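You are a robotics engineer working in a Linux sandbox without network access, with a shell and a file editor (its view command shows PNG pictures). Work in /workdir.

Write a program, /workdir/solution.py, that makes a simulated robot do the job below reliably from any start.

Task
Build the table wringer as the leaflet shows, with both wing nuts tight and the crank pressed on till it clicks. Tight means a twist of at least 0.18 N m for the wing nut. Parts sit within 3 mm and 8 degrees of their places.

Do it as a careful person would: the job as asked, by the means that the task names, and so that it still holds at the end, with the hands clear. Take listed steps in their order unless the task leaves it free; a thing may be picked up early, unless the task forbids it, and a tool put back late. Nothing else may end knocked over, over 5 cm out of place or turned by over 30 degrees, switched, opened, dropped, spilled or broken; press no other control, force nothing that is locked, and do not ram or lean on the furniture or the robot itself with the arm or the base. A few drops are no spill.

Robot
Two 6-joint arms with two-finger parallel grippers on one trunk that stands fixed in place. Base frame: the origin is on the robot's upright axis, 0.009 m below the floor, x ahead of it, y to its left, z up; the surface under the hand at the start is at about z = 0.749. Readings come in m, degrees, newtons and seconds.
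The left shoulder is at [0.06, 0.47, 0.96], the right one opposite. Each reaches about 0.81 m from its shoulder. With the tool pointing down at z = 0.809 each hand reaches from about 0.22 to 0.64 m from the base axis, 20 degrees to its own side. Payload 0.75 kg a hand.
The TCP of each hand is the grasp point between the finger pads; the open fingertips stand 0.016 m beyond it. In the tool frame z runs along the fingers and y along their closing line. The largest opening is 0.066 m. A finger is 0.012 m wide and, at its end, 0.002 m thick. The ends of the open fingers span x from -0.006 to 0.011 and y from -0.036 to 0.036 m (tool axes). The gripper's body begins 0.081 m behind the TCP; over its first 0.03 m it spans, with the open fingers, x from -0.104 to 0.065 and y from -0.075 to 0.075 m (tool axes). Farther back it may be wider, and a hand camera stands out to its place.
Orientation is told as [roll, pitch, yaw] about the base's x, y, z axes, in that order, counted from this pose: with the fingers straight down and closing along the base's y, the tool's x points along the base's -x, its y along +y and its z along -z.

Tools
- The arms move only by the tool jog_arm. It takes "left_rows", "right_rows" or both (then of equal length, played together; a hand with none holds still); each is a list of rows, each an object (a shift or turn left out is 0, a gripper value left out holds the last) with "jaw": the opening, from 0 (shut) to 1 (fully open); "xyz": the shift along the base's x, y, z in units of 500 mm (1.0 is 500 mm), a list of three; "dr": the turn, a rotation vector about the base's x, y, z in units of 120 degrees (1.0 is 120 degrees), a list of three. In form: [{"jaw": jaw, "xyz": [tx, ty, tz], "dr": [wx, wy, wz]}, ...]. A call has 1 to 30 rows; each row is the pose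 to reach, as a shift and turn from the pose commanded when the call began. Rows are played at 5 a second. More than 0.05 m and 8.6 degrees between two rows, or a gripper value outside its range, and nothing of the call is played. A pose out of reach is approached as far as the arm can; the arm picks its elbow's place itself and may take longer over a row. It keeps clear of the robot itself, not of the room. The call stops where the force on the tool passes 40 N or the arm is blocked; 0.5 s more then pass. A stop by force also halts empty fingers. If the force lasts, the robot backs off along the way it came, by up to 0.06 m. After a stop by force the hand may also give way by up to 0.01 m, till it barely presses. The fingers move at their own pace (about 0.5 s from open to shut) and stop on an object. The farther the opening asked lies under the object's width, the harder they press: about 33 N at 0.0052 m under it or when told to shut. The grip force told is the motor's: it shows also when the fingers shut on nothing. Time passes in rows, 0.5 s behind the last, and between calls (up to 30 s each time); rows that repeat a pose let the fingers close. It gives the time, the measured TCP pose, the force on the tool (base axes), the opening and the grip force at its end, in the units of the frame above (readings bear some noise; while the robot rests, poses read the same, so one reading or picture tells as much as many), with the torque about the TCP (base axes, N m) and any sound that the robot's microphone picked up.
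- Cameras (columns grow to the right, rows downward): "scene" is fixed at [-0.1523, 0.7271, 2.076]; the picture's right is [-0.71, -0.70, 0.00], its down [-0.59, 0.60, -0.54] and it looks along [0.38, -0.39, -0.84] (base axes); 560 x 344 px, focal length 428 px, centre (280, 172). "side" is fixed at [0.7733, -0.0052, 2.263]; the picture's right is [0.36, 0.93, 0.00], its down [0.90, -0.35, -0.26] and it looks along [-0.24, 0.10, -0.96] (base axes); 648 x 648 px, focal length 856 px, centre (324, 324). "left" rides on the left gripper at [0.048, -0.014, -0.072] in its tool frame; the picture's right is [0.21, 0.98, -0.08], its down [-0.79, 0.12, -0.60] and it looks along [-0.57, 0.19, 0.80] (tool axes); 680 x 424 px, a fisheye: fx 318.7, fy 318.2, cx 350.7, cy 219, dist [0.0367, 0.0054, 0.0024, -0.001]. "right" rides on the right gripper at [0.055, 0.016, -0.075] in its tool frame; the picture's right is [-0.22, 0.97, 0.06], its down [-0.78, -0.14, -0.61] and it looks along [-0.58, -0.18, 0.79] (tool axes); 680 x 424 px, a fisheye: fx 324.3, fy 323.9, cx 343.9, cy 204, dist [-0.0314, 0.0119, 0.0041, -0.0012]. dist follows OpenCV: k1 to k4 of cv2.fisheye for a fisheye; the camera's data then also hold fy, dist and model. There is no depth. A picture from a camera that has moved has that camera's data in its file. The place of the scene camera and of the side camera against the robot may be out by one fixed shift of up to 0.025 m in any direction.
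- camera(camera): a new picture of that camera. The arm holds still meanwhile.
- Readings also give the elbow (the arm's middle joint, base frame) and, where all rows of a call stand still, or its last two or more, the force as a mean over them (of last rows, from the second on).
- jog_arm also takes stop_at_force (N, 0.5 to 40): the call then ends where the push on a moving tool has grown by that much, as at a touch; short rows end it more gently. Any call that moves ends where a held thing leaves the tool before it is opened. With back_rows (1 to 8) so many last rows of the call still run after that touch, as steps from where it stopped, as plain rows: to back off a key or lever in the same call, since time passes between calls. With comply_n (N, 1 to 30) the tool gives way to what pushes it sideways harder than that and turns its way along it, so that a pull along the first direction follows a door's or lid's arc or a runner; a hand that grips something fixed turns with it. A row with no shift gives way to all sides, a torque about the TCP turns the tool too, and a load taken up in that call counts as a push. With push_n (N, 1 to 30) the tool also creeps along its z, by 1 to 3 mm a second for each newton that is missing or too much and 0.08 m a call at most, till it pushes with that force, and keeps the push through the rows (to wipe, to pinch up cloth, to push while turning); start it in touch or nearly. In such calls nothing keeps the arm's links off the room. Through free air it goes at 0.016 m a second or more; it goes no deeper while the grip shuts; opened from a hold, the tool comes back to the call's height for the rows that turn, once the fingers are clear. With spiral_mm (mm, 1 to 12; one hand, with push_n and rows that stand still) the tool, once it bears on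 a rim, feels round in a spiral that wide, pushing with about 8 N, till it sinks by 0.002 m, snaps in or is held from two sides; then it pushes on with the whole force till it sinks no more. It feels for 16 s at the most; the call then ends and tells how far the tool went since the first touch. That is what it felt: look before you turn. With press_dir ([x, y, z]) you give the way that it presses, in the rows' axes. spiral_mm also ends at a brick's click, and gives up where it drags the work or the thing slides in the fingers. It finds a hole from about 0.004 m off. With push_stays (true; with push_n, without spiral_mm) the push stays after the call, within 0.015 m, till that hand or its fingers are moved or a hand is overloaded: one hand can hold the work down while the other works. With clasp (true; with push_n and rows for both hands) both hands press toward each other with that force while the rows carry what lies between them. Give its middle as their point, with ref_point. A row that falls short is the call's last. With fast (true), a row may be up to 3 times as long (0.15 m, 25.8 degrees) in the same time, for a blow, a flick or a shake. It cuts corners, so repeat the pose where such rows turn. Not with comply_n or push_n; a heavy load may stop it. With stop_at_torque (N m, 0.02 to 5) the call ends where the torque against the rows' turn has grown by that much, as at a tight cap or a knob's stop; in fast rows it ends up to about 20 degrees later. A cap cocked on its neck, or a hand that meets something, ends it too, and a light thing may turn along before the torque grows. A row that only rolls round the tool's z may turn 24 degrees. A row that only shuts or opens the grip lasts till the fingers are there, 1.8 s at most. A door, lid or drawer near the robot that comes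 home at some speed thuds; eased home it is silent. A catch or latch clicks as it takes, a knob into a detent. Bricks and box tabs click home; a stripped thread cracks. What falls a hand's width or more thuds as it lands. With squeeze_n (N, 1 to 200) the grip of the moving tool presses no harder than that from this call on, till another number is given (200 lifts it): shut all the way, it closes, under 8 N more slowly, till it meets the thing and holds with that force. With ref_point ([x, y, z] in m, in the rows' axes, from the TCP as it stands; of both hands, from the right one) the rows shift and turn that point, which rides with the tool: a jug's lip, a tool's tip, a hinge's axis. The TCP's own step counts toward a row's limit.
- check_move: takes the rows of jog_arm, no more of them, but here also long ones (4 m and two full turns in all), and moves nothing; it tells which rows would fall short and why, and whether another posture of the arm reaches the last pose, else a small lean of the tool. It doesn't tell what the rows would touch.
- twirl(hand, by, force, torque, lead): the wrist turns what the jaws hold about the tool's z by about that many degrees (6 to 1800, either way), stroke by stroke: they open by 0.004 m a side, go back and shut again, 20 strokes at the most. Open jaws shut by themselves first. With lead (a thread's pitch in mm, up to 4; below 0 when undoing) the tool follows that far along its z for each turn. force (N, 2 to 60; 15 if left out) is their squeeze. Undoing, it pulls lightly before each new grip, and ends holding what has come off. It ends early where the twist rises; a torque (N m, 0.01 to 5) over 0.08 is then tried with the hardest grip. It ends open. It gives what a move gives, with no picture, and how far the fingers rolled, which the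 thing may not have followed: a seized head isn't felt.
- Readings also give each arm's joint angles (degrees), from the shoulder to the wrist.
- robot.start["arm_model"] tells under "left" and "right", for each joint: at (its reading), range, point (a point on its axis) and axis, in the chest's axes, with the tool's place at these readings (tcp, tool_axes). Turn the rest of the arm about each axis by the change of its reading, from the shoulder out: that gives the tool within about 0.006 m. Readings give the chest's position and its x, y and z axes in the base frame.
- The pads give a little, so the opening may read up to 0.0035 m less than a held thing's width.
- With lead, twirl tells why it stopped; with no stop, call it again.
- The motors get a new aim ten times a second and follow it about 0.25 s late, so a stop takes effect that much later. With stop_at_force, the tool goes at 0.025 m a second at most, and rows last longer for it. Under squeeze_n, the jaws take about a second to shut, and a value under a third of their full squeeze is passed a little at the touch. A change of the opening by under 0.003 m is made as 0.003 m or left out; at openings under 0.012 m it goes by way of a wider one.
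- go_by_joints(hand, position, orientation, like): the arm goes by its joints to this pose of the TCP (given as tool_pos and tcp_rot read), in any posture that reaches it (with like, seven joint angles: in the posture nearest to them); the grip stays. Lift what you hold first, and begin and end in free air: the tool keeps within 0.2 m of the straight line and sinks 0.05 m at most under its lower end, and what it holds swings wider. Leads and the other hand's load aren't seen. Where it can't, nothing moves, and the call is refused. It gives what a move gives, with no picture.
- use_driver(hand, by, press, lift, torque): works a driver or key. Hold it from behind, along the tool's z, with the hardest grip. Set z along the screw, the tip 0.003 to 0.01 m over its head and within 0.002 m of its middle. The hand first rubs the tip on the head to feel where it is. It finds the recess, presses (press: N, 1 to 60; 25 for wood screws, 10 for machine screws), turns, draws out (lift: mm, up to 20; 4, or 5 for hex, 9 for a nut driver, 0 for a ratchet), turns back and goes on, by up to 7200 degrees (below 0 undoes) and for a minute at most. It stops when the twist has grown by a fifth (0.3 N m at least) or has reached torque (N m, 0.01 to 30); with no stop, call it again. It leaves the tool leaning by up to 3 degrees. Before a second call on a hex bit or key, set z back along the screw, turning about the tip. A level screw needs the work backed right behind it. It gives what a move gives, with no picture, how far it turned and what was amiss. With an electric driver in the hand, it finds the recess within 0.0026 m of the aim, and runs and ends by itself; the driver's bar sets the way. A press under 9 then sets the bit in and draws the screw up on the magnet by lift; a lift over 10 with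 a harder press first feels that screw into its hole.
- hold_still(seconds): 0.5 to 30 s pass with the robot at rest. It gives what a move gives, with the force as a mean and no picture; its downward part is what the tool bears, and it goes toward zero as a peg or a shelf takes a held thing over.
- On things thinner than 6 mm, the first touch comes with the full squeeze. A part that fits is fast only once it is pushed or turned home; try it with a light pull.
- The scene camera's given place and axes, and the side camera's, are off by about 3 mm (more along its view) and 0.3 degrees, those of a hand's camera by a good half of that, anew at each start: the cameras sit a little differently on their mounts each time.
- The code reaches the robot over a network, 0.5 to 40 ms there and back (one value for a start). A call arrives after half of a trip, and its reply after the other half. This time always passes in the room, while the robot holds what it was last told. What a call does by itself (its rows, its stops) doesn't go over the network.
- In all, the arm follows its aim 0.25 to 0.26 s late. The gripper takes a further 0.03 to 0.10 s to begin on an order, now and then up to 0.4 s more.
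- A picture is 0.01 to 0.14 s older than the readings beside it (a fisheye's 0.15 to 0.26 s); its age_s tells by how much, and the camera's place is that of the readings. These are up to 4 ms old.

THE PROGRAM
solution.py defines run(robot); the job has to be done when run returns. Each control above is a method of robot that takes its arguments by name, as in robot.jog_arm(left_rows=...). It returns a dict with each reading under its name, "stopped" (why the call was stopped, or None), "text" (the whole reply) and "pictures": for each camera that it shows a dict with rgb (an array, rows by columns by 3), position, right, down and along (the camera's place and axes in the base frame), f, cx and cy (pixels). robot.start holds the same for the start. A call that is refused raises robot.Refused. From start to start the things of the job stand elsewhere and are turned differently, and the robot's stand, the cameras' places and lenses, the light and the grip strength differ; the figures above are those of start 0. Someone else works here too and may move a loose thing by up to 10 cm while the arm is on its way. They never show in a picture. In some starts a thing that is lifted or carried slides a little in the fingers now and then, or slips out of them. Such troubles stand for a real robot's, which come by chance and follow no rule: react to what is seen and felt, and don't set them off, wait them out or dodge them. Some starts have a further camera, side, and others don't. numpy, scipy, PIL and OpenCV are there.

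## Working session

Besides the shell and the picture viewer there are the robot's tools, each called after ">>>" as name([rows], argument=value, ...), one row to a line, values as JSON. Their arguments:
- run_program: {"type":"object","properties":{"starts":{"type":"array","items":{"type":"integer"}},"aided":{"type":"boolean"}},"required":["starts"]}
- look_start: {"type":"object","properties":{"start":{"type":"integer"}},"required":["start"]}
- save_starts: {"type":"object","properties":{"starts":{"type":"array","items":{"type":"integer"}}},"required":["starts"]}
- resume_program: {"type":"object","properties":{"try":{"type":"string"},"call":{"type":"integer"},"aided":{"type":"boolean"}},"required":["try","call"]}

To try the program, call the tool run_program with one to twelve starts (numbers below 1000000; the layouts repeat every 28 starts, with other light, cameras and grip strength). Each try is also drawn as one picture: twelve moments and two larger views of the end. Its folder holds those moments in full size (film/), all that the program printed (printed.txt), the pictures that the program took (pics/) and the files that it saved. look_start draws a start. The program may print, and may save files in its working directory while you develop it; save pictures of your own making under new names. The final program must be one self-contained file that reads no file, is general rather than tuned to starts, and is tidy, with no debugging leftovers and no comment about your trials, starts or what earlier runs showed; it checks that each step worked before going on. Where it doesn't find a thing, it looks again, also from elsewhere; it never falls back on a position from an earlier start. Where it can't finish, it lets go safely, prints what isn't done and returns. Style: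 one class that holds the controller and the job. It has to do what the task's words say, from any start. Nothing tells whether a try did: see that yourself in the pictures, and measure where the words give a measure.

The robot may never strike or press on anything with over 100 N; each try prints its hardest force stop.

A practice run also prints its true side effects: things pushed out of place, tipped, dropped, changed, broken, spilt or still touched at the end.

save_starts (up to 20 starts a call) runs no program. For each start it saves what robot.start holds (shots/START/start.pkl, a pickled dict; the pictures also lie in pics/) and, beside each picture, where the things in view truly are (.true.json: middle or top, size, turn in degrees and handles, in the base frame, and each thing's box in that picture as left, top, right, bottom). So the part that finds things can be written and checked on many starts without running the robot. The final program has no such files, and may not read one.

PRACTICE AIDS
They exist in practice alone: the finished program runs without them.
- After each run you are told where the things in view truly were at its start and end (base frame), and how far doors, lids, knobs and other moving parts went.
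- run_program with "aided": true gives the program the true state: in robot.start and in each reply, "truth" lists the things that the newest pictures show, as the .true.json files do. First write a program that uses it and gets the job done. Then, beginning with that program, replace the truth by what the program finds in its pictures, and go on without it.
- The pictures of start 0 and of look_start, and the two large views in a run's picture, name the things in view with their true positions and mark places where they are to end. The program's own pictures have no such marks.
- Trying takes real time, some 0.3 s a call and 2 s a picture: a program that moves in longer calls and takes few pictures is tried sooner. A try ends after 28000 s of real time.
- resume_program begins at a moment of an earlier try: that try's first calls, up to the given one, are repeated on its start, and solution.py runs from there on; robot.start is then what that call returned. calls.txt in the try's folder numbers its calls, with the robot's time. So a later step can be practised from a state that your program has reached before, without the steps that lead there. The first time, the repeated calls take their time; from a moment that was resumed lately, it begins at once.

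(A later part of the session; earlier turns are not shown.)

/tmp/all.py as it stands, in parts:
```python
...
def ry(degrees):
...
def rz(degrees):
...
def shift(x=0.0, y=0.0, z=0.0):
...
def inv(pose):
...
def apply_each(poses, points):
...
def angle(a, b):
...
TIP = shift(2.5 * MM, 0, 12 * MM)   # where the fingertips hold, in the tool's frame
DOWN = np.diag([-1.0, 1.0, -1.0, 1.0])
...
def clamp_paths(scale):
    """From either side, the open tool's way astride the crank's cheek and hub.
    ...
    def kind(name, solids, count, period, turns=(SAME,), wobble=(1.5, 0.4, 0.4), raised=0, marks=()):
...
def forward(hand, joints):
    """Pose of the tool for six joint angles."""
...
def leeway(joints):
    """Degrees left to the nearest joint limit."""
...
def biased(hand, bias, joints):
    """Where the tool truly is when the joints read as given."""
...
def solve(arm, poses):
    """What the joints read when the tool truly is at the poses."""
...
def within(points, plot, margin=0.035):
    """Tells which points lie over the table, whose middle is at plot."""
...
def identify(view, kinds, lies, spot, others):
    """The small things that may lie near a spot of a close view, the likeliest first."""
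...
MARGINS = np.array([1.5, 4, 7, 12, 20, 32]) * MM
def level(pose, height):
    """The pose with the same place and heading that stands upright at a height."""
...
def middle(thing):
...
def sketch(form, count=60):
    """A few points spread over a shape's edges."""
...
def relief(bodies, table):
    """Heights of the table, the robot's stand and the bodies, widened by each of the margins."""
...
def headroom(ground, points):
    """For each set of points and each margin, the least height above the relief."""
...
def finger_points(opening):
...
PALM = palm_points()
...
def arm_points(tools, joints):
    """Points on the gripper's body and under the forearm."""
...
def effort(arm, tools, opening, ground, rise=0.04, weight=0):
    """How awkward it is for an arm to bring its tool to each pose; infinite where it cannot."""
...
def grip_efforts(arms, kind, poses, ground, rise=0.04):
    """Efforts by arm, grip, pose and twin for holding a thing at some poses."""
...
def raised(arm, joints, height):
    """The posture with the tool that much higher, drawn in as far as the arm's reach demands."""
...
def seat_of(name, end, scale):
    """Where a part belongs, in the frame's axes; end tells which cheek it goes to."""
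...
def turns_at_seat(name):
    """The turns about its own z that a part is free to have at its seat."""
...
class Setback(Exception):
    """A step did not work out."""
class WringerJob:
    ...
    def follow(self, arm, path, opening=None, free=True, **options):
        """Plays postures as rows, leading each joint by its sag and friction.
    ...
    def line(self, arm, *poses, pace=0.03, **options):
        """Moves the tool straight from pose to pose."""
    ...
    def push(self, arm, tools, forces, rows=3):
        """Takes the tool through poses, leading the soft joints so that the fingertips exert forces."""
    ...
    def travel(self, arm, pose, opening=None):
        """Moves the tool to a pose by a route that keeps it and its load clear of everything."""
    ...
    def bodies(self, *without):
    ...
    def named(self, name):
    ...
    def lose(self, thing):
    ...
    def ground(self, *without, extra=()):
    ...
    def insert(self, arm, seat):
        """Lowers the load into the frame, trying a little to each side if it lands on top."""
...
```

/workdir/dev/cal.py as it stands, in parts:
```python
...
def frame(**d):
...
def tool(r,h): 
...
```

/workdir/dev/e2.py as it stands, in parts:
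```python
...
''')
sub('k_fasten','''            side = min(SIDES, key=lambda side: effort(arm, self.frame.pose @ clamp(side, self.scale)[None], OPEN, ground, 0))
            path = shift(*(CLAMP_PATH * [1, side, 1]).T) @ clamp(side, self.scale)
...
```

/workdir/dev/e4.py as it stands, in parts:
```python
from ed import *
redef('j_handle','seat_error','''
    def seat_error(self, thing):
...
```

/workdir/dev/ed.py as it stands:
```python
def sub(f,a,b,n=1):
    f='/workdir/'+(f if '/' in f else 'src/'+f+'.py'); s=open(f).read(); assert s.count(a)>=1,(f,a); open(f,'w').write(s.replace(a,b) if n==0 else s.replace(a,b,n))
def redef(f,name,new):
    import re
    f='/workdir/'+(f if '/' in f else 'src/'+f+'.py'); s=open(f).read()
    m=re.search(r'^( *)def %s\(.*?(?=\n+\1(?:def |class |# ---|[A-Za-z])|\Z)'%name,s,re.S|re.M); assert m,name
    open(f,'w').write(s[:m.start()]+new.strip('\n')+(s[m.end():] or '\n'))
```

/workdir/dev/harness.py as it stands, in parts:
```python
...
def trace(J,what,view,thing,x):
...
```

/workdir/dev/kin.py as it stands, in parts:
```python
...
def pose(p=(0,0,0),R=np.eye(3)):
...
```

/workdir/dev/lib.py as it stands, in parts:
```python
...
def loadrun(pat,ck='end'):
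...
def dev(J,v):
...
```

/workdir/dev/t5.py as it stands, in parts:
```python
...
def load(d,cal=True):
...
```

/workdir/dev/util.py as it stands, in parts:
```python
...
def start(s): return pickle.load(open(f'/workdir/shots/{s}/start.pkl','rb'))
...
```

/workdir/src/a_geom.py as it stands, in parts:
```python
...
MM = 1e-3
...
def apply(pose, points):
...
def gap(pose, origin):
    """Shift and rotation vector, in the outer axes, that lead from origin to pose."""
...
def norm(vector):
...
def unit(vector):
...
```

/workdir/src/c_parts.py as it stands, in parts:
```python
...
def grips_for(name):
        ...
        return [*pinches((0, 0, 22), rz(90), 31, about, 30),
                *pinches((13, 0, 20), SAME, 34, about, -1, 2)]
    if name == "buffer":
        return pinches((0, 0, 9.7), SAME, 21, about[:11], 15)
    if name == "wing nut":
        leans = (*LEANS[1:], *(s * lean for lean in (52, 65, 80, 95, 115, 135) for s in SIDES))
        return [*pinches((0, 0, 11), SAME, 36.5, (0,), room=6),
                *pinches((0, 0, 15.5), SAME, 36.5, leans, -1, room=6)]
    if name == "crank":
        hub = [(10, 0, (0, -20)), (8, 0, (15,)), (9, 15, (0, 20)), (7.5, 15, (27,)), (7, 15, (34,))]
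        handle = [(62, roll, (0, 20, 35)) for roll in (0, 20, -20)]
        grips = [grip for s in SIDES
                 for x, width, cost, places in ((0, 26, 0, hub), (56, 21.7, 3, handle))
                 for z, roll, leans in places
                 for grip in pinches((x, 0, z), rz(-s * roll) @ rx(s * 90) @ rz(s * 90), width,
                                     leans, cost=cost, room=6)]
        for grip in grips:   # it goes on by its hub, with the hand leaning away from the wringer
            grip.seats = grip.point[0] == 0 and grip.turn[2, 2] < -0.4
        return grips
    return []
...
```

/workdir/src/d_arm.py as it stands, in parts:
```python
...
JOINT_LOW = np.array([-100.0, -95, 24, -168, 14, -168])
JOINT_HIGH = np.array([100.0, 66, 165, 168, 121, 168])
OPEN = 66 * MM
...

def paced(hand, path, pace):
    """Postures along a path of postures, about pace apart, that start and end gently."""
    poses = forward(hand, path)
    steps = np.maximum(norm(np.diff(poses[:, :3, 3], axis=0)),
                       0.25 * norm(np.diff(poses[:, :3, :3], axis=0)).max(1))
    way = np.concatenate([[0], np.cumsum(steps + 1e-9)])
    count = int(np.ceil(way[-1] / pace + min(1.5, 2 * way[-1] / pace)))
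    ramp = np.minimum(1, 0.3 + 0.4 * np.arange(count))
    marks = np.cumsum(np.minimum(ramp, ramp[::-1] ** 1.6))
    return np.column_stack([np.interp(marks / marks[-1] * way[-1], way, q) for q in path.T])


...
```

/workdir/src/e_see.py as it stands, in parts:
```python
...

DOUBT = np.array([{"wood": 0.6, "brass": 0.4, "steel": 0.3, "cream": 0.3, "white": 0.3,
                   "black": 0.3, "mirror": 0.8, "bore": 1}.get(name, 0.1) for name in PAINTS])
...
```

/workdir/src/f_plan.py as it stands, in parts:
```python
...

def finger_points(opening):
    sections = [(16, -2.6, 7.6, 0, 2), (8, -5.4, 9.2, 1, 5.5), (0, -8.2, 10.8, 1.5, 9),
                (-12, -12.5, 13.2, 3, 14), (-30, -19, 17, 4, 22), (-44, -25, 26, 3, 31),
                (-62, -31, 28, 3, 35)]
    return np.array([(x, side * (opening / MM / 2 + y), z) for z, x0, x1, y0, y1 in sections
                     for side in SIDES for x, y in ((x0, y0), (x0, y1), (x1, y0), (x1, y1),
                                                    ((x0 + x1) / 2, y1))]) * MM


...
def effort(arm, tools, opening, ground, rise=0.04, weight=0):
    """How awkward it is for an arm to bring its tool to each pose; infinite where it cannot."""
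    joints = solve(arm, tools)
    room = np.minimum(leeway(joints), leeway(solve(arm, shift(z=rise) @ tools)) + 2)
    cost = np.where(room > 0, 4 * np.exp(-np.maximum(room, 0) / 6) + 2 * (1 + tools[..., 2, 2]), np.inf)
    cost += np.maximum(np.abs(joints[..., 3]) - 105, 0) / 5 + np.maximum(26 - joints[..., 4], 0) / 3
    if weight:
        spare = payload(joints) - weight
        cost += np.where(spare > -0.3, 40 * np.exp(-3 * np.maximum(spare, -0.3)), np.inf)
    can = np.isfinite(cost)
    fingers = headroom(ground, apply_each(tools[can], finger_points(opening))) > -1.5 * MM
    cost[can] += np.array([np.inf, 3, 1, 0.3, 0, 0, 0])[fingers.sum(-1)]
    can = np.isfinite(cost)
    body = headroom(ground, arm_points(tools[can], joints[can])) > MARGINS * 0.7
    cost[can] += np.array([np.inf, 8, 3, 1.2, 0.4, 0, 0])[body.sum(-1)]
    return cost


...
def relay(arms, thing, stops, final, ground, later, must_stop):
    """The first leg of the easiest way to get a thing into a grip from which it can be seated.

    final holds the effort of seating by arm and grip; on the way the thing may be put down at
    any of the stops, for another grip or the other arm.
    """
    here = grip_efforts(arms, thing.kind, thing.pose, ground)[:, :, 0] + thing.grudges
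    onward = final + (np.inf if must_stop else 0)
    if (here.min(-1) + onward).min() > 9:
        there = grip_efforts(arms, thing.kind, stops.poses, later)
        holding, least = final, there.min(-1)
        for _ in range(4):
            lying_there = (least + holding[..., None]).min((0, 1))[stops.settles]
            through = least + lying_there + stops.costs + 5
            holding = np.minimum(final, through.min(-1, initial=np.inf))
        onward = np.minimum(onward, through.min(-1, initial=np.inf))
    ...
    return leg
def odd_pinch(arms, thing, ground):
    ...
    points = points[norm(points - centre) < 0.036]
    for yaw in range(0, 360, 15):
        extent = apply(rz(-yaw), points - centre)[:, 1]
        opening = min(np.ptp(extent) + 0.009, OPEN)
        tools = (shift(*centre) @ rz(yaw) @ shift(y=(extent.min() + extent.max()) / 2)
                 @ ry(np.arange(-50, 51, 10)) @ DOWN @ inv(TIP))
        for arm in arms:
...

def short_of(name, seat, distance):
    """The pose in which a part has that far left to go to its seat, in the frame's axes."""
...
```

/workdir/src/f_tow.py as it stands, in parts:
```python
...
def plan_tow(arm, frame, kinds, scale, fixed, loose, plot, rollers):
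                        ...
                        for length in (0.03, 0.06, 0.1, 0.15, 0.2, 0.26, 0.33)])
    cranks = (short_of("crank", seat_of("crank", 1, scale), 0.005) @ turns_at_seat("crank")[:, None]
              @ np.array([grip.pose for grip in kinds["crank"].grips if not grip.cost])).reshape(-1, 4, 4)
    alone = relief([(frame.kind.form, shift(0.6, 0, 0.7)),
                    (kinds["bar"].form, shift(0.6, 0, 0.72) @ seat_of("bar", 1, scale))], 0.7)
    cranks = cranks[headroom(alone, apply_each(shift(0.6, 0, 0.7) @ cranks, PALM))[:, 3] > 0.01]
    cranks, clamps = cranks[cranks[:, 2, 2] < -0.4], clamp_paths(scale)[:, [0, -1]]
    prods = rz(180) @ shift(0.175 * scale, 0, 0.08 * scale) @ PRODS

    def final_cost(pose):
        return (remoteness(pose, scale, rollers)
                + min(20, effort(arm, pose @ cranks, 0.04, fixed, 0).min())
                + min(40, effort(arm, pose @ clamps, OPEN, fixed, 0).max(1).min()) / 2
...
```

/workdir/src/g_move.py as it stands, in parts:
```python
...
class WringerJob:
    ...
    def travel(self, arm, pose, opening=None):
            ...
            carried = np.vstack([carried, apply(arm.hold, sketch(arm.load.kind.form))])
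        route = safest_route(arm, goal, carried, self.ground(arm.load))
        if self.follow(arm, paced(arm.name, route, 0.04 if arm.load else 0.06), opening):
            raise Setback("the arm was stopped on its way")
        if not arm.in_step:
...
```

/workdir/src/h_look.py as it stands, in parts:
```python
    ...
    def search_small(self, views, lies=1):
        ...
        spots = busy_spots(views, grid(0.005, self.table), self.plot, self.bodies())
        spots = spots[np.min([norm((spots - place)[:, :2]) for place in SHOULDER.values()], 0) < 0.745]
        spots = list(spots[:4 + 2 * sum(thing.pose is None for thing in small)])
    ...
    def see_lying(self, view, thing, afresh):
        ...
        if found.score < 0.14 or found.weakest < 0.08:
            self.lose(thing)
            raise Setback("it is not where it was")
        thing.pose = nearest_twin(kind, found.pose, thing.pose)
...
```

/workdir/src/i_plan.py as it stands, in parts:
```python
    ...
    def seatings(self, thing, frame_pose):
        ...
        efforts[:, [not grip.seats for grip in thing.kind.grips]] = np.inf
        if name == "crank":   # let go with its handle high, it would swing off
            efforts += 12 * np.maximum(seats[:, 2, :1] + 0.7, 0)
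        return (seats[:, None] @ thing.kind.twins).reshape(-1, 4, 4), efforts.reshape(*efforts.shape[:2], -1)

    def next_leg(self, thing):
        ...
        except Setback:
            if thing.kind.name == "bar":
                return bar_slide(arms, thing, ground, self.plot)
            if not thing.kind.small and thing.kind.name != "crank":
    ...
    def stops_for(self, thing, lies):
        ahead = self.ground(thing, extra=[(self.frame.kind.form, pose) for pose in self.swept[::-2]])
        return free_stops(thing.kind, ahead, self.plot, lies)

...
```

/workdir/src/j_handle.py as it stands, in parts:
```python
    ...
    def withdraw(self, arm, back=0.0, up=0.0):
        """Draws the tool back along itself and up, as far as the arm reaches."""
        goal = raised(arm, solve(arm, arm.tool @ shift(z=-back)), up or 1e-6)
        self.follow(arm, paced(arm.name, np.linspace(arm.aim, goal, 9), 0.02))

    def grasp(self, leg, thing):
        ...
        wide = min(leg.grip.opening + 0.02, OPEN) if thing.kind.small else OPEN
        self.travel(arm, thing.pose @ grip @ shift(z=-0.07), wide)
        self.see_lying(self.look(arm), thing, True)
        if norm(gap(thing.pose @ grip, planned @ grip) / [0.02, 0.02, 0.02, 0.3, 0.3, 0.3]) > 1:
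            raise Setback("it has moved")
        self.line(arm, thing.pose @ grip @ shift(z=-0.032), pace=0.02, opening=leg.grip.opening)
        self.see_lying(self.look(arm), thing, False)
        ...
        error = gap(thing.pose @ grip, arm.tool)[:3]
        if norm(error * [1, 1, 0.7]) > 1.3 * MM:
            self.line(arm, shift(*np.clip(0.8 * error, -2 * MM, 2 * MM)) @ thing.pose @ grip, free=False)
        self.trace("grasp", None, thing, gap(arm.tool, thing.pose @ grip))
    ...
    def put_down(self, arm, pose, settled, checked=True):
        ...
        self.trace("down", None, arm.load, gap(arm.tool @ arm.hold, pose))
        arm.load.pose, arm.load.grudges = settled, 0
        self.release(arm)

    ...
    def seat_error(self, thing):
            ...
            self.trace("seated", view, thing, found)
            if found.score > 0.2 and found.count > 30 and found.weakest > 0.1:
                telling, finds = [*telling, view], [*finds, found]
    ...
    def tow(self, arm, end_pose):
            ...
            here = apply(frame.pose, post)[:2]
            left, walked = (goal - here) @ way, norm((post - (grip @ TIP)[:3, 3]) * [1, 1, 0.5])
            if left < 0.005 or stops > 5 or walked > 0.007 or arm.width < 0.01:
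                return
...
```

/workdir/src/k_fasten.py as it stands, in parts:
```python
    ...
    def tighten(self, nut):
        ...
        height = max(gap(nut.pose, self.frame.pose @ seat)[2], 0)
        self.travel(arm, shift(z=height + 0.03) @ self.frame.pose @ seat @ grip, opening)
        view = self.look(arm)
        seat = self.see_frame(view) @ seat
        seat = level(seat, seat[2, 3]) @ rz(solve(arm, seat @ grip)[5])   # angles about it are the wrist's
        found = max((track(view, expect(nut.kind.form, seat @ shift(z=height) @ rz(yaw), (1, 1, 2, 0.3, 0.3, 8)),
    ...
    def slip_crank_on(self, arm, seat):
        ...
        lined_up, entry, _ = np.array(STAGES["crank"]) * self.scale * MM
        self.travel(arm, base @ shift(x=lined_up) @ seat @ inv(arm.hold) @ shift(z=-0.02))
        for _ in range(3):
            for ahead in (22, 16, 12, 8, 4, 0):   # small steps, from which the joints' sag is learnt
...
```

```bash
cd /workdir/dev; cat > /tmp/a.py <<'E'
import sys; sys.path.insert(0,'/workdir/dev')
from lib import *
J,V,seen=loadrun('055_start15'); t=J.named('brass block')[1]; v=dev(J,V[-1]); f=identify(v,[t.kind],4,t.last_seen,J.bodies())[0]; t.pose=f.pose; print(middle(t),f.score,angle(f.pose[:3,2],[0,0,1]))
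a=J.arms['right']; g=J.ground(t)
for yaw in(15,30,195,210):
  for lean in(-55,-50,-45,45,50,55):
    T=shift(*middle(t))@rz(yaw)@ry(lean)@DOWN@inv(TIP); q=solve(a,T)
    if T[0,2]>0: print(yaw,lean,q.round(),leeway(q).round(),(headroom(g,apply_each(T[None],finger_points(.055)))*1e3).round()[0,:2],(headroom(g,arm_points(T[None],q[None]))*1e3).round()[0,:2],effort(a,T[None],.055,g,.02))
print(a.bias)
E
python /tmp/a.py
```

```text
[ 0.72 -0.14  0.76] 0.1752788141203512 0.08234938050897778
15 -55 [ 30.  68.  50. -54.  15.  61.] -2.0 [15. 15.] [7. 7.] [inf]
15 -50 [ 29.  69.  45. -31.  21.  38.] -3.0 [15. 15.] [16. 16.] [inf]
15 -45 [ 29.  71.  37. -19.  30.  26.] -5.0 [15. 15.] [24. 24.] [inf]
30 -55 [ 25.  67.  52.  35.   8. -38.] -6.0 [15. 15.] [7. 7.] [inf]
30 -50 [ 25.  68.  47.  15.  16. -18.] -2.0 [15. 15.] [16. 16.] [inf]
30 -45 [ 25.  70.  39.   9.  27. -12.] -4.0 [15. 15.] [24. 24.] [inf]
195 45 [  29.   71.   39.  -20.   29. -153.] -5.0 [15. 15.] [7. 7.] [inf]
195 50 [  29.   68.   46.  -33.   20. -140.] -2.0 [15. 15.] [-6. -6.] [inf]
195 55 [  30.   67.   51.  -58.   14. -115.] -1.0 [15. 15.] [-18. -18.] [inf]
210 45 [ 25.  69.  42.  10.  25. 167.] -3.0 [15. 15.] [7. 7.] [inf]
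210 50 [ 25.  67.  49.  16.  15. 160.] -1.0 [15. 15.] [-6. -6.] [inf]
210 55 [ 25.  67.  54.  40.   7. 137.] -7.0 [15. 15.] [-18. -18.] [inf]
[ 0.16  0.25 -0.14 -1.1  -0.38  2.34 -0.33 -0.49 -0.18  0.37  0.08]
```

```bash
cd /workdir/dev; python - <<'E'
import pickle,glob,re,numpy as np
s=pickle.load(open('/workdir/shots/0/start.pkl','rb')); m=s['arm_model']['left']
print([(j['at'],j['range']) for j in m['joints']] if 'joints' in m else m.keys())
M=[]
for f in glob.glob('../runs/0[45]*/moves.txt'):
    for l in open(f):
        q=np.array(re.search(r' q \[([^]]*)\]',l).group(1).split(),float); M.append(q)
M=np.array(M); print(M.max(0),M.min(0))
E
```

```text
dict_keys(['at', 'range', 'point', 'axis', 'slides', 'tcp', 'tool_axes'])
[ 76.   67.  153.5 153.2 122.2 167.2] [ -94.6  -39.1   12.2 -148.6   11.5 -161.3]
```

```bash
cd /workdir/dev; python - <<'E'
import pickle
s=pickle.load(open('/workdir/shots/0/start.pkl','rb')); m=s['arm_model']['left']; print(m['range'])
E
```

```text
[[-175.0, 175.0], [-104.0, 70.0], [0.0, 0.0], [2.0, 178.0], [-175.0, 175.0], [-105.0, 126.0], [-175.0, 175.0]]
```

```bash
cd /workdir/dev; python - <<'E'
from ed import *
redef('d_arm','paced','''
def paced(hand, path, pace):
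    """Postures along a path of postures, about pace apart, that start and end gently."""
    poses = forward(hand, path)
    steps = np.maximum(norm(np.diff(poses[:, :3, 3], axis=0)),
                       0.25 * norm(np.diff(poses[:, :3, :3], axis=0)).max(1))
    way = np.concatenate([[0], np.cumsum((steps + 1e-9) / pace)])
    ramp = np.minimum(1, 0.3 + 0.4 * np.arange(np.ceil(way[-1] + min(1.5, 2 * way[-1]))))
    marks = np.cumsum(np.minimum(ramp, ramp[::-1] ** 1.6))
    return np.column_stack([np.interp(marks / marks[-1] * way[-1], way, q) for q in path.T])
''')
sub('d_arm','[100.0, 66, 165','[100.0, 69, 165')
sub('f_plan','''    cost += np.maximum(np.abs(joints[..., 3]) - 105, 0) / 5 + np.maximum(26 - joints[..., 4], 0) / 3
''','''    cost += np.maximum([2 * (joints[..., 1] - 64), (np.abs(joints[..., 3]) - 105) / 5,
                        (26 - joints[..., 4]) / 3], 0).sum(0)
''')
sub('f_plan','''    body = headroom(ground, arm_points(tools[can], joints[can])) > MARGINS * 0.7
    cost[can] += np.array([np.inf, 8, 3, 1.2, 0.4, 0, 0])[body.sum(-1)]
''','''    body = clearance(ground, arm_points(tools[can], joints[can]))
    cost[can] += np.array([np.inf, 8, 3, 1.2, 0.4, 0, 0])[body]
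''')
sub('f_plan','''def finger_points(opening):''','''def clearance(ground, points):
    """For each set of points, by how many of the margins it is clear of the relief."""
    return (headroom(ground, points) > 0.8 * MARGINS).sum(-1)


def finger_points(opening):''')
redef('f_plan','safest_route','''
def way_off(arm, tool, ground):
    """The direction in which a tool best leaves a pose: back along itself, or else more upwards."""
    ways = unit(np.linspace(-tool[:3, 2], [0, 0, 1], 4))
    tools = np.array([shift(*ways.T * far) @ tool for far in (0.025, 0.05, 0.075)])
    clear = clearance(ground, arm_points(tools, solve(arm, tools))).min(0)
    return ways[np.minimum(clear, 4).argmax()]


def safest_route(arm, goal, carried, ground):
    """Postures from the arm's aim to the goal that keep the hand and its load off the relief.

    It also gives the clearance of each step.
    """
    heights, best = (0, 0.04, 0.1, 0.17, 0.26), None
    ups, downs = ([raised(arm, joints, height) for height in heights
                   if not height or forward(arm.name, joints)[2, 3] + height < ground.table + 0.42]
                  for joints in (arm.aim, goal))

    def leg(a, b):
        path = np.linspace(a, b, 2 + int(norm((b - a) * [1, 1, 0.6, 0.4, 0.4, 0.3]) / 1.5))
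        tools = biased(arm.name, arm.bias, path)
        points = np.concatenate([apply_each(tools, carried), arm_points(tools, path)], 1)
        clear = clearance(ground, points)
        risk = np.array([400, 60, 25, 10, 4, 2, 1])[clear]
        return Record(cost=(risk[1:] + risk[:-1]) @ norm(np.diff(points, axis=0)).max(1),
                      path=path[1:], clear=clear[1:])

    climbs, descents = ([leg(a, b) for a, b in zip(ups, ups[1:])],
                        [leg(b, a) for a, b in zip(downs, downs[1:])])
    legs = min(([*climbs[:i], leg(ups[i], downs[j]), *descents[:j][::-1]]
                for i, j in np.ndindex(len(ups), len(downs))),
               key=lambda legs: sum(leg.cost for leg in legs))
    return np.vstack([arm.aim, *(leg.path for leg in legs)]), np.hstack([leg.clear for leg in legs])
''')
sub('f_plan','heights, best = (0, 0.04, 0.1, 0.17, 0.26), None','heights = (0, 0.04, 0.1, 0.17, 0.26)')
sub('g_move','''        route = safest_route(arm, goal, carried, self.ground(arm.load))
        if self.follow(arm, paced(arm.name, route, 0.04 if arm.load else 0.06), opening):
''','''        route, clear = safest_route(arm, goal, carried, self.ground(arm.load))
        paces = np.array([9, 12, 14, 17, 22, 32, 40 if arm.load else 60]) * MM
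        if self.follow(arm, paced(arm.name, route, minimum_filter1d(paces[clear], 5)), opening):
''')
sub('j_handle','''        """Draws the tool back along itself and up, as far as the arm reaches."""
        goal = raised(arm, solve(arm, arm.tool @ shift(z=-back)), up or 1e-6)
''','''        """Draws the tool back and up, as far as the arm reaches."""
        away = way_off(arm, arm.tool, self.ground(arm.load))
        goal = raised(arm, solve(arm, shift(*away * back) @ arm.tool), up or 1e-6)
''')
sub('j_handle','''        self.travel(arm, thing.pose @ grip @ shift(z=-0.07), wide)
''','''        away = way_off(arm, thing.pose @ grip, self.ground(thing))
        self.travel(arm, shift(*away * 0.07) @ thing.pose @ grip, wide)
''')
sub('j_handle','thing.pose @ grip @ shift(z=-0.032)','shift(*away * 0.032) @ thing.pose @ grip',0)
sub('j_handle','* [1, 1, 0.5])\n','* [1, 1, 0.7])\n')
sub('k_fasten','''        self.travel(arm, shift(z=height + 0.03) @ self.frame.pose @ seat @ grip, opening)
''','''        seat = seat @ rz(solve(arm, self.frame.pose @ seat @ grip)[5])   # its angles are the wrist's
        self.travel(arm, shift(z=height + 0.03) @ self.frame.pose @ seat @ grip, opening)
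''')
sub('k_fasten','''level(seat, seat[2, 3]) @ rz(solve(arm, seat @ grip)[5])   # angles about it are the wrist's''','level(seat, seat[2, 3])')
sub('k_fasten','''        self.travel(arm, base @ shift(x=lined_up) @ seat @ inv(arm.hold) @ shift(z=-0.02))
''','''        self.travel(arm, base @ shift(lined_up, 0, 0.015) @ seat @ inv(arm.hold))
''')
sub('i_plan','''        if name == "crank":   # let go with its handle high, it would swing off
            efforts += 12 * np.maximum(seats[:, 2, :1] + 0.7, 0)
''','''        if name == "crank":
            before = grip_efforts(self.arms.values(), thing.kind, frame_pose @ shift(lined_up) @ seats, ground, 0.015)
            efforts = np.maximum(efforts, before) + swing_cost(seats)[:, None]
''')
sub('f_plan','''def short_of(name''','''def swing_cost(cranks):
    """Let go with its handle high, a crank that is not yet home would swing off."""
    return 12 * np.maximum(cranks[..., 2, 0] + 0.7, 0)


def short_of(name''')
sub('f_tow','''    cranks = (short_of("crank", seat_of("crank", 1, scale), 0.005) @ turns_at_seat("crank")[:, None]
              @ np.array([grip.pose for grip in kinds["crank"].grips if not grip.cost])).reshape(-1, 4, 4)
    alone = relief([(frame.kind.form, shift(0.6, 0, 0.7)),
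                    (kinds["bar"].form, shift(0.6, 0, 0.72) @ seat_of("bar", 1, scale))], 0.7)
    cranks = cranks[headroom(alone, apply_each(shift(0.6, 0, 0.7) @ cranks, PALM))[:, 3] > 0.01]
    cranks, clamps = cranks[cranks[:, 2, 2] < -0.4], clamp_paths(scale)[:, [0, -1]]
''','''    seats = shift(0.005) @ seat_of("crank", 1, scale) @ turns_at_seat("crank")[:, None]
    cranks = seats @ np.array([grip.pose for grip in kinds["crank"].grips if grip.seats])
    alone = relief([(frame.kind.form, shift(0.6, 0, 0.7)),
                    (kinds["bar"].form, shift(0.6, 0, 0.72) @ seat_of("bar", 1, scale))], 0.7)
    usable = (clearance(alone, apply_each(shift(0.6, 0, 0.7) @ cranks, PALM)) > 3) & (cranks[..., 2, 2] < -0.4)
    cranks, swings = cranks[usable], (swing_cost(seats) * usable)[usable]
    cranks, clamps = np.array([cranks, shift(0.05) @ cranks]), clamp_paths(scale)[:, [0, -1]]
''')
sub('f_tow','''+ min(20, effort(arm, pose @ cranks, 0.04, fixed, 0).min())''','''+ min(30, (effort(arm, pose @ cranks, 0.04, fixed, 0.015).max(0) + swings).min())''')
sub('e_see','"cream": 0.3,','"cream": 0.55,')
sub('j_handle','''if found.score > 0.2 and found.count > 30 and found.weakest > 0.1:''','''if found.score > (0.13 if thing.seated else 0.2) and found.count > 30 and found.weakest > 0.1:''')
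sub('j_handle','''        self.lose(thing)
        raise Setback("it is not seen at its seat")''','''        if not thing.seated:
            self.lose(thing)
        raise Setback("it is not seen at its seat")''')
sub('h_look','< 0.745]','< 0.76]')
sub('f_plan','''    for yaw in range(0, 360, 15):
        extent''','''    for yaw in range(0, 360, 10):
        extent''')
sub('f_plan','np.arange(-50, 51, 10)','np.arange(-55, 56, 5)')
sub('i_plan','''            if thing.kind.name == "bar":
''','''            if thing.kind.name == "bar" and grip_efforts(arms, thing.kind, thing.pose, ground).min() > 30:
''')
redef('f_plan','free_stops','''
def free_stops(kind, ground, plot, lies=1, count=1000):
    """Poses on the bare table in which a thing may be put down, most of them between the arms.

    Each settles into one of them: a nut rights itself, and a roller is slid on along its axis.
    """
    dice, roller = np.random.default_rng(0), "roller" in kind.name
    x, y, yaw, luck = dice.uniform([0.2, -0.5, 0, 0], [0.75, 1, 360, 1], (40 * count, 4)).T
    nearer, farther = (np.hypot(x - 0.06, np.abs(y) + side * 0.47) for side in (-1, 1))
    keep = (nearer < 0.66) & ((farther < 0.7) | (luck < (0.12 if kind.small or roller else 1)))
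    order = np.argsort(roller * np.where(luck < 0.015, 0, nearer + farther)[keep], kind="stable")
    places = (shift(x[keep], y[keep], ground.table) @ rz(yaw[keep]))[order]
    lies = [shift(z=kind.form.high[2])] if roller else kind.lies[:lies + (kind.name in ("crank", "wing nut"))]
    points = np.vstack([apply(lie, sketch(kind.form)) for lie in lies]) * [1, 1, 0]

    def costs_at(places):
        spread = apply_each(places, np.vstack([points, points[:24] * [1, 0.2, 0]]))
        free = (headroom(ground, spread) > -2 * MM).sum(1) * within(spread, plot, 0.04 * kind.small).all(1)
        return np.where(free >= 4 + kind.small, (6 - free) * 0.7, np.inf)

    places = places[np.isfinite(costs_at(places))][:count * (1 + roller) // len(kind.twins) // len(lies)]
    landings = [(lie, 0, i) for i, lie in enumerate(lies)]
    if kind.name == "wing nut":
        landings += [(shift(z=abs(lean) / 8 * MM) @ ry(lean), (lean / 12) ** 2, 1) for lean in (10, -10, 18, -18)]
    if roller:
        landings += [(shift(x) @ lies[0], 8 + costs_at(places @ shift(x)), 0) for x in (0.14, -0.14)]
    return Record(poses=np.vstack([places @ lie for lie, _, _ in landings]),
                  costs=np.hstack([costs_at(places) + cost for _, cost, _ in landings]),
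                  settles=np.hstack([np.arange(len(places)) + i * len(places) for _, _, i in landings]))
''')
sub('f_plan','''        holding, least = final, there.min(-1)
''','''        if "roller" in thing.kind.name:
            sliding = Record(**{**vars(thing.kind), "weight": 0})
            ends = grip_efforts(arms, sliding, stops.poses[:len(stops.poses) // 3], later, 0.02)
            there = np.maximum(there, ends[:, :, stops.settles])
        holding, least = final, there.min(-1)
''')
sub('j_handle','''        arm.load.pose, arm.load.grudges = settled, 0
''','''        way = gap(settled, pose)[:2]
        if norm(way) > 0.05:   # where it is too heavy to carry, it is slid
            self.line(arm, shift(*way, 0.002) @ pose @ inv(arm.hold), pace=0.012, free=False)
            self.push(arm, shift(*gap(arm.tool @ arm.hold, pose)[:2], -0.002) @ pose @ inv(arm.hold), np.zeros(3))
            settled = shift(*gap(arm.tool @ arm.hold, settled)[:2]) @ settled
            self.trace("slid", None, arm.load, gap(arm.tool @ arm.hold, shift(*way) @ pose))
        arm.load.pose, arm.load.grudges = settled, 0
''')
E
head -22 ../src/a_geom.py; cat p1.py par
```

```text
"""Builds the table wringer with two soft arms, guided by the hand cameras."""
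import time
from contextlib import suppress
from types import SimpleNamespace as Record

import cv2
import numpy as np
from numpy.lib.stride_tricks import sliding_window_view
from scipy.spatial import ConvexHull
from scipy.spatial.transform import Rotation

MM = 1e-3
SAME = np.eye(4)


# ---------------------------------------------------------------- rigid motions

def spin(vector):
    """Pose that turns about a rotation vector given in radians."""
    out = np.eye(4)
    out[:3, :3] = cv2.Rodrigues(np.asarray(vector, float))[0]
    return out
from lib import *
TN={'frame':'frame','leaflet':'leaflet','top bar':'bar','drip':'pan','grey top':'grey roller','cream':'cream roller','rest':'rest','crank':'crank','buffer':'buffer','brass':'brass block','nut':'wing nut','bearing':'bearing'}
def world(s):
    J=WringerJob(Record(start=start(s))); T=things(s)
    if s<12 and not any('leaflet' in o['name'] for o in T): T=T+[o for o in things(s+28) if 'leaflet' in o['name']]
    f=[o for o in T if 'frame' in o['name']][0]; r=[o for o in T if 'rest' in o['name']][0]; J.scale=f['size'][0]/.31; J.table=f['foot_top_z'][0]; J.kinds=make_kinds(J.scale)
    if not any('leaflet' in o['name'] for o in T): T.append(dict(name='leaflet',centre=[.79,-.18,0],yaw=-90))
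    for o in T:
        n=[v for k,v in TN.items() if k in o['name']][0]; k=J.kinds[n]; y=r['yaw'] if 'roller' in n else o['yaw']
        J.things.append(Record(kind=k,pose=shift(*o['centre'][:2],J.table)@rz(y)@k.lies[0],end=1,grudges=0,seated=False,placed=False,failures=0,last_seen=None))
    J.frame=J.named('frame')[0]; A=rz(wrap(r['yaw']+90,180)); R=apply(inv(A),np.vstack([corners_of(t) for t in J.things])); J.plot=shift(*r['centre'][:2],J.table)@A@shift(.24,0,0)
    return J
S=260
def px(p): return (int((1.0-p[1])*S),int((0.98-p[0])*S))
COL={'frame':(0,140,0),'pan':(255,255,255),'bearing':(40,90,160),'brass block':(0,215,255),'buffer':(0,0,255),'cream roller':(180,230,240),'grey roller':(150,130,110),'bar':(60,220,60),'wing nut':(255,0,255),'crank':(255,160,0),'rest':(30,60,110),'leaflet':(200,200,200)}
def poly(im,k,T,fill):
    P=cv2.convexHull(np.array([px(p) for p in apply(T,k.form.corners)]))
    cv2.fillPoly(im,[P],COL[k.name]) if fill else cv2.polylines(im,[P],True,COL[k.name],1)
if __name__=='__main__':
  for s in [int(a) for a in sys.argv[2:] or range(28)][int(sys.argv[1])::2]:
    J=world(s); t0=time.time(); im=np.full((int(0.85*S),int(1.55*S),3),50,np.uint8); im[0]=255; im[:,0]=255
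    for t in J.things: poly(im,t.kind,t.pose,False)
    c,pulls=J.next_pulls(); out='%d tow %.0f x%d %.0fs'%(s,c,len(pulls),time.time()-t0)
    if pulls:
        sw=np.vstack([p.poses for p in pulls])
        J.swept=sw
        for t in J.in_the_way():
            try: l=J.next_leg(t); t.pose=getattr(l,'settled',l.stop) if l.grip.width else J.stops_for(t,1).poses[0]; out+=' %s:%.0f'%(t.kind.name[:3],l.cost)+'odd'*(not l.grip.width)
            except Setback: out+=' %s:FAIL'%t.kind.name[:3]
        for p in pulls:
            e=[p.end*.135*J.scale,0,0]; cv2.arrowedLine(im,px(apply(J.frame.pose,e)),px(apply(p.poses[-1],e)),(0,255,255),2); J.frame.pose=p.poses[-1]; poly(im,J.frame.kind,J.frame.pose,False)
    im2=im.copy(); J.swept=[]; pickle.dump([(t.kind.name,t.pose) for t in J.things],open('/tmp/w%d.pkl'%s,'wb'))
    for t in J.things: poly(im2,t.kind,t.pose,True)
    im=im//2+im2//2; cv2.circle(im,px((.06,.47)),int(.515*S),(110,110,110),1); cv2.imwrite('/tmp/L%02d.png'%s,label(im,str(s))); out+=' |'
    for n in STAGES:
        for t,e in zip(J.named(n),SIDES):
            t.end=e; out+=' '+n[:3]
            try:
                for i in range(6):
                    l=J.next_leg(t); out+=('%.0f'%l.cost if i==0 else '')+l.arm.name[0].upper()
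                    if not l.grip.width: out+='odd'
                    if l.stop is None: out+='g%d'%l.grip.cost if n=='crank' else ''; break
                    t.pose=getattr(l,'settled',l.stop)
            except Setback: m=middle(t)-SHOULDER['left']; out+='FAIL(%.2f,%.0f)'%(norm(m[:2]),wrap(heading(t.pose[:3,0])-heading(m),180))
            t.pose=J.frame.pose@seat_of(n,e,J.scale)
    print(out,'%.0fs'%(time.time()-t0),flush=True)
#!/bin/bash
export OMP_NUM_THREADS=1 OPENBLAS_NUM_THREADS=1; cd /workdir/dev; s=$1; shift; (python $s 0 $@ > o0.txt 2>&1 &  python $s 1 $@ > o1.txt 2>&1; wait); cat o0.txt o1.txt
```

```bash
cd /workdir && wc src/* && cat src/a_geom.py | head -40 && grep -n "sliding_window_view\|minimum_filter1d" src/*
```

```text
   144    560   4127 src/a_geom.py
   144    895   7261 src/b_shape.py
   228   1588  10930 src/c_parts.py
   132    834   6409 src/d_arm.py
   246   1547  12446 src/e_see.py
   222   1607  12342 src/f_find.py
   347   2402  17923 src/f_plan.py
    91    684   5407 src/f_tow.py
   182   1212   9912 src/g_move.py
   310   1973  18182 src/h_look.py
    79    459   4707 src/i_plan.py
   323   2090  18341 src/j_handle.py
   190   1397  11300 src/k_fasten.py
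    78    316   3382 src/l_job.py
     4      3     48 src/m_run.py
  2720  17567 142717 total
"""Builds the table wringer with two soft arms, guided by the hand cameras."""
import time
from contextlib import suppress
from types import SimpleNamespace as Record

import cv2
import numpy as np
from numpy.lib.stride_tricks import sliding_window_view
from scipy.spatial import ConvexHull
from scipy.spatial.transform import Rotation

MM = 1e-3
SAME = np.eye(4)


# ---------------------------------------------------------------- rigid motions

def spin(vector):
    """Pose that turns about a rotation vector given in radians."""
    out = np.eye(4)
    out[:3, :3] = cv2.Rodrigues(np.asarray(vector, float))[0]
    return out


def plane_turn(degrees, i, j):
    c, s = np.cos(np.radians(degrees)), np.sin(np.radians(degrees))
    out = np.zeros((*np.shape(c), 4, 4)) + SAME
    out[..., i, i], out[..., i, j], out[..., j, i], out[..., j, j] = c, -s, s, c
    return out


def rx(degrees):
    return plane_turn(degrees, 1, 2)


def ry(degrees):
    return plane_turn(degrees, 2, 0)


def rz(degrees):
src/a_geom.py:8:from numpy.lib.stride_tricks import sliding_window_view
src/g_move.py:169:        if self.follow(arm, paced(arm.name, route, minimum_filter1d(paces[clear], 5)), opening):
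```

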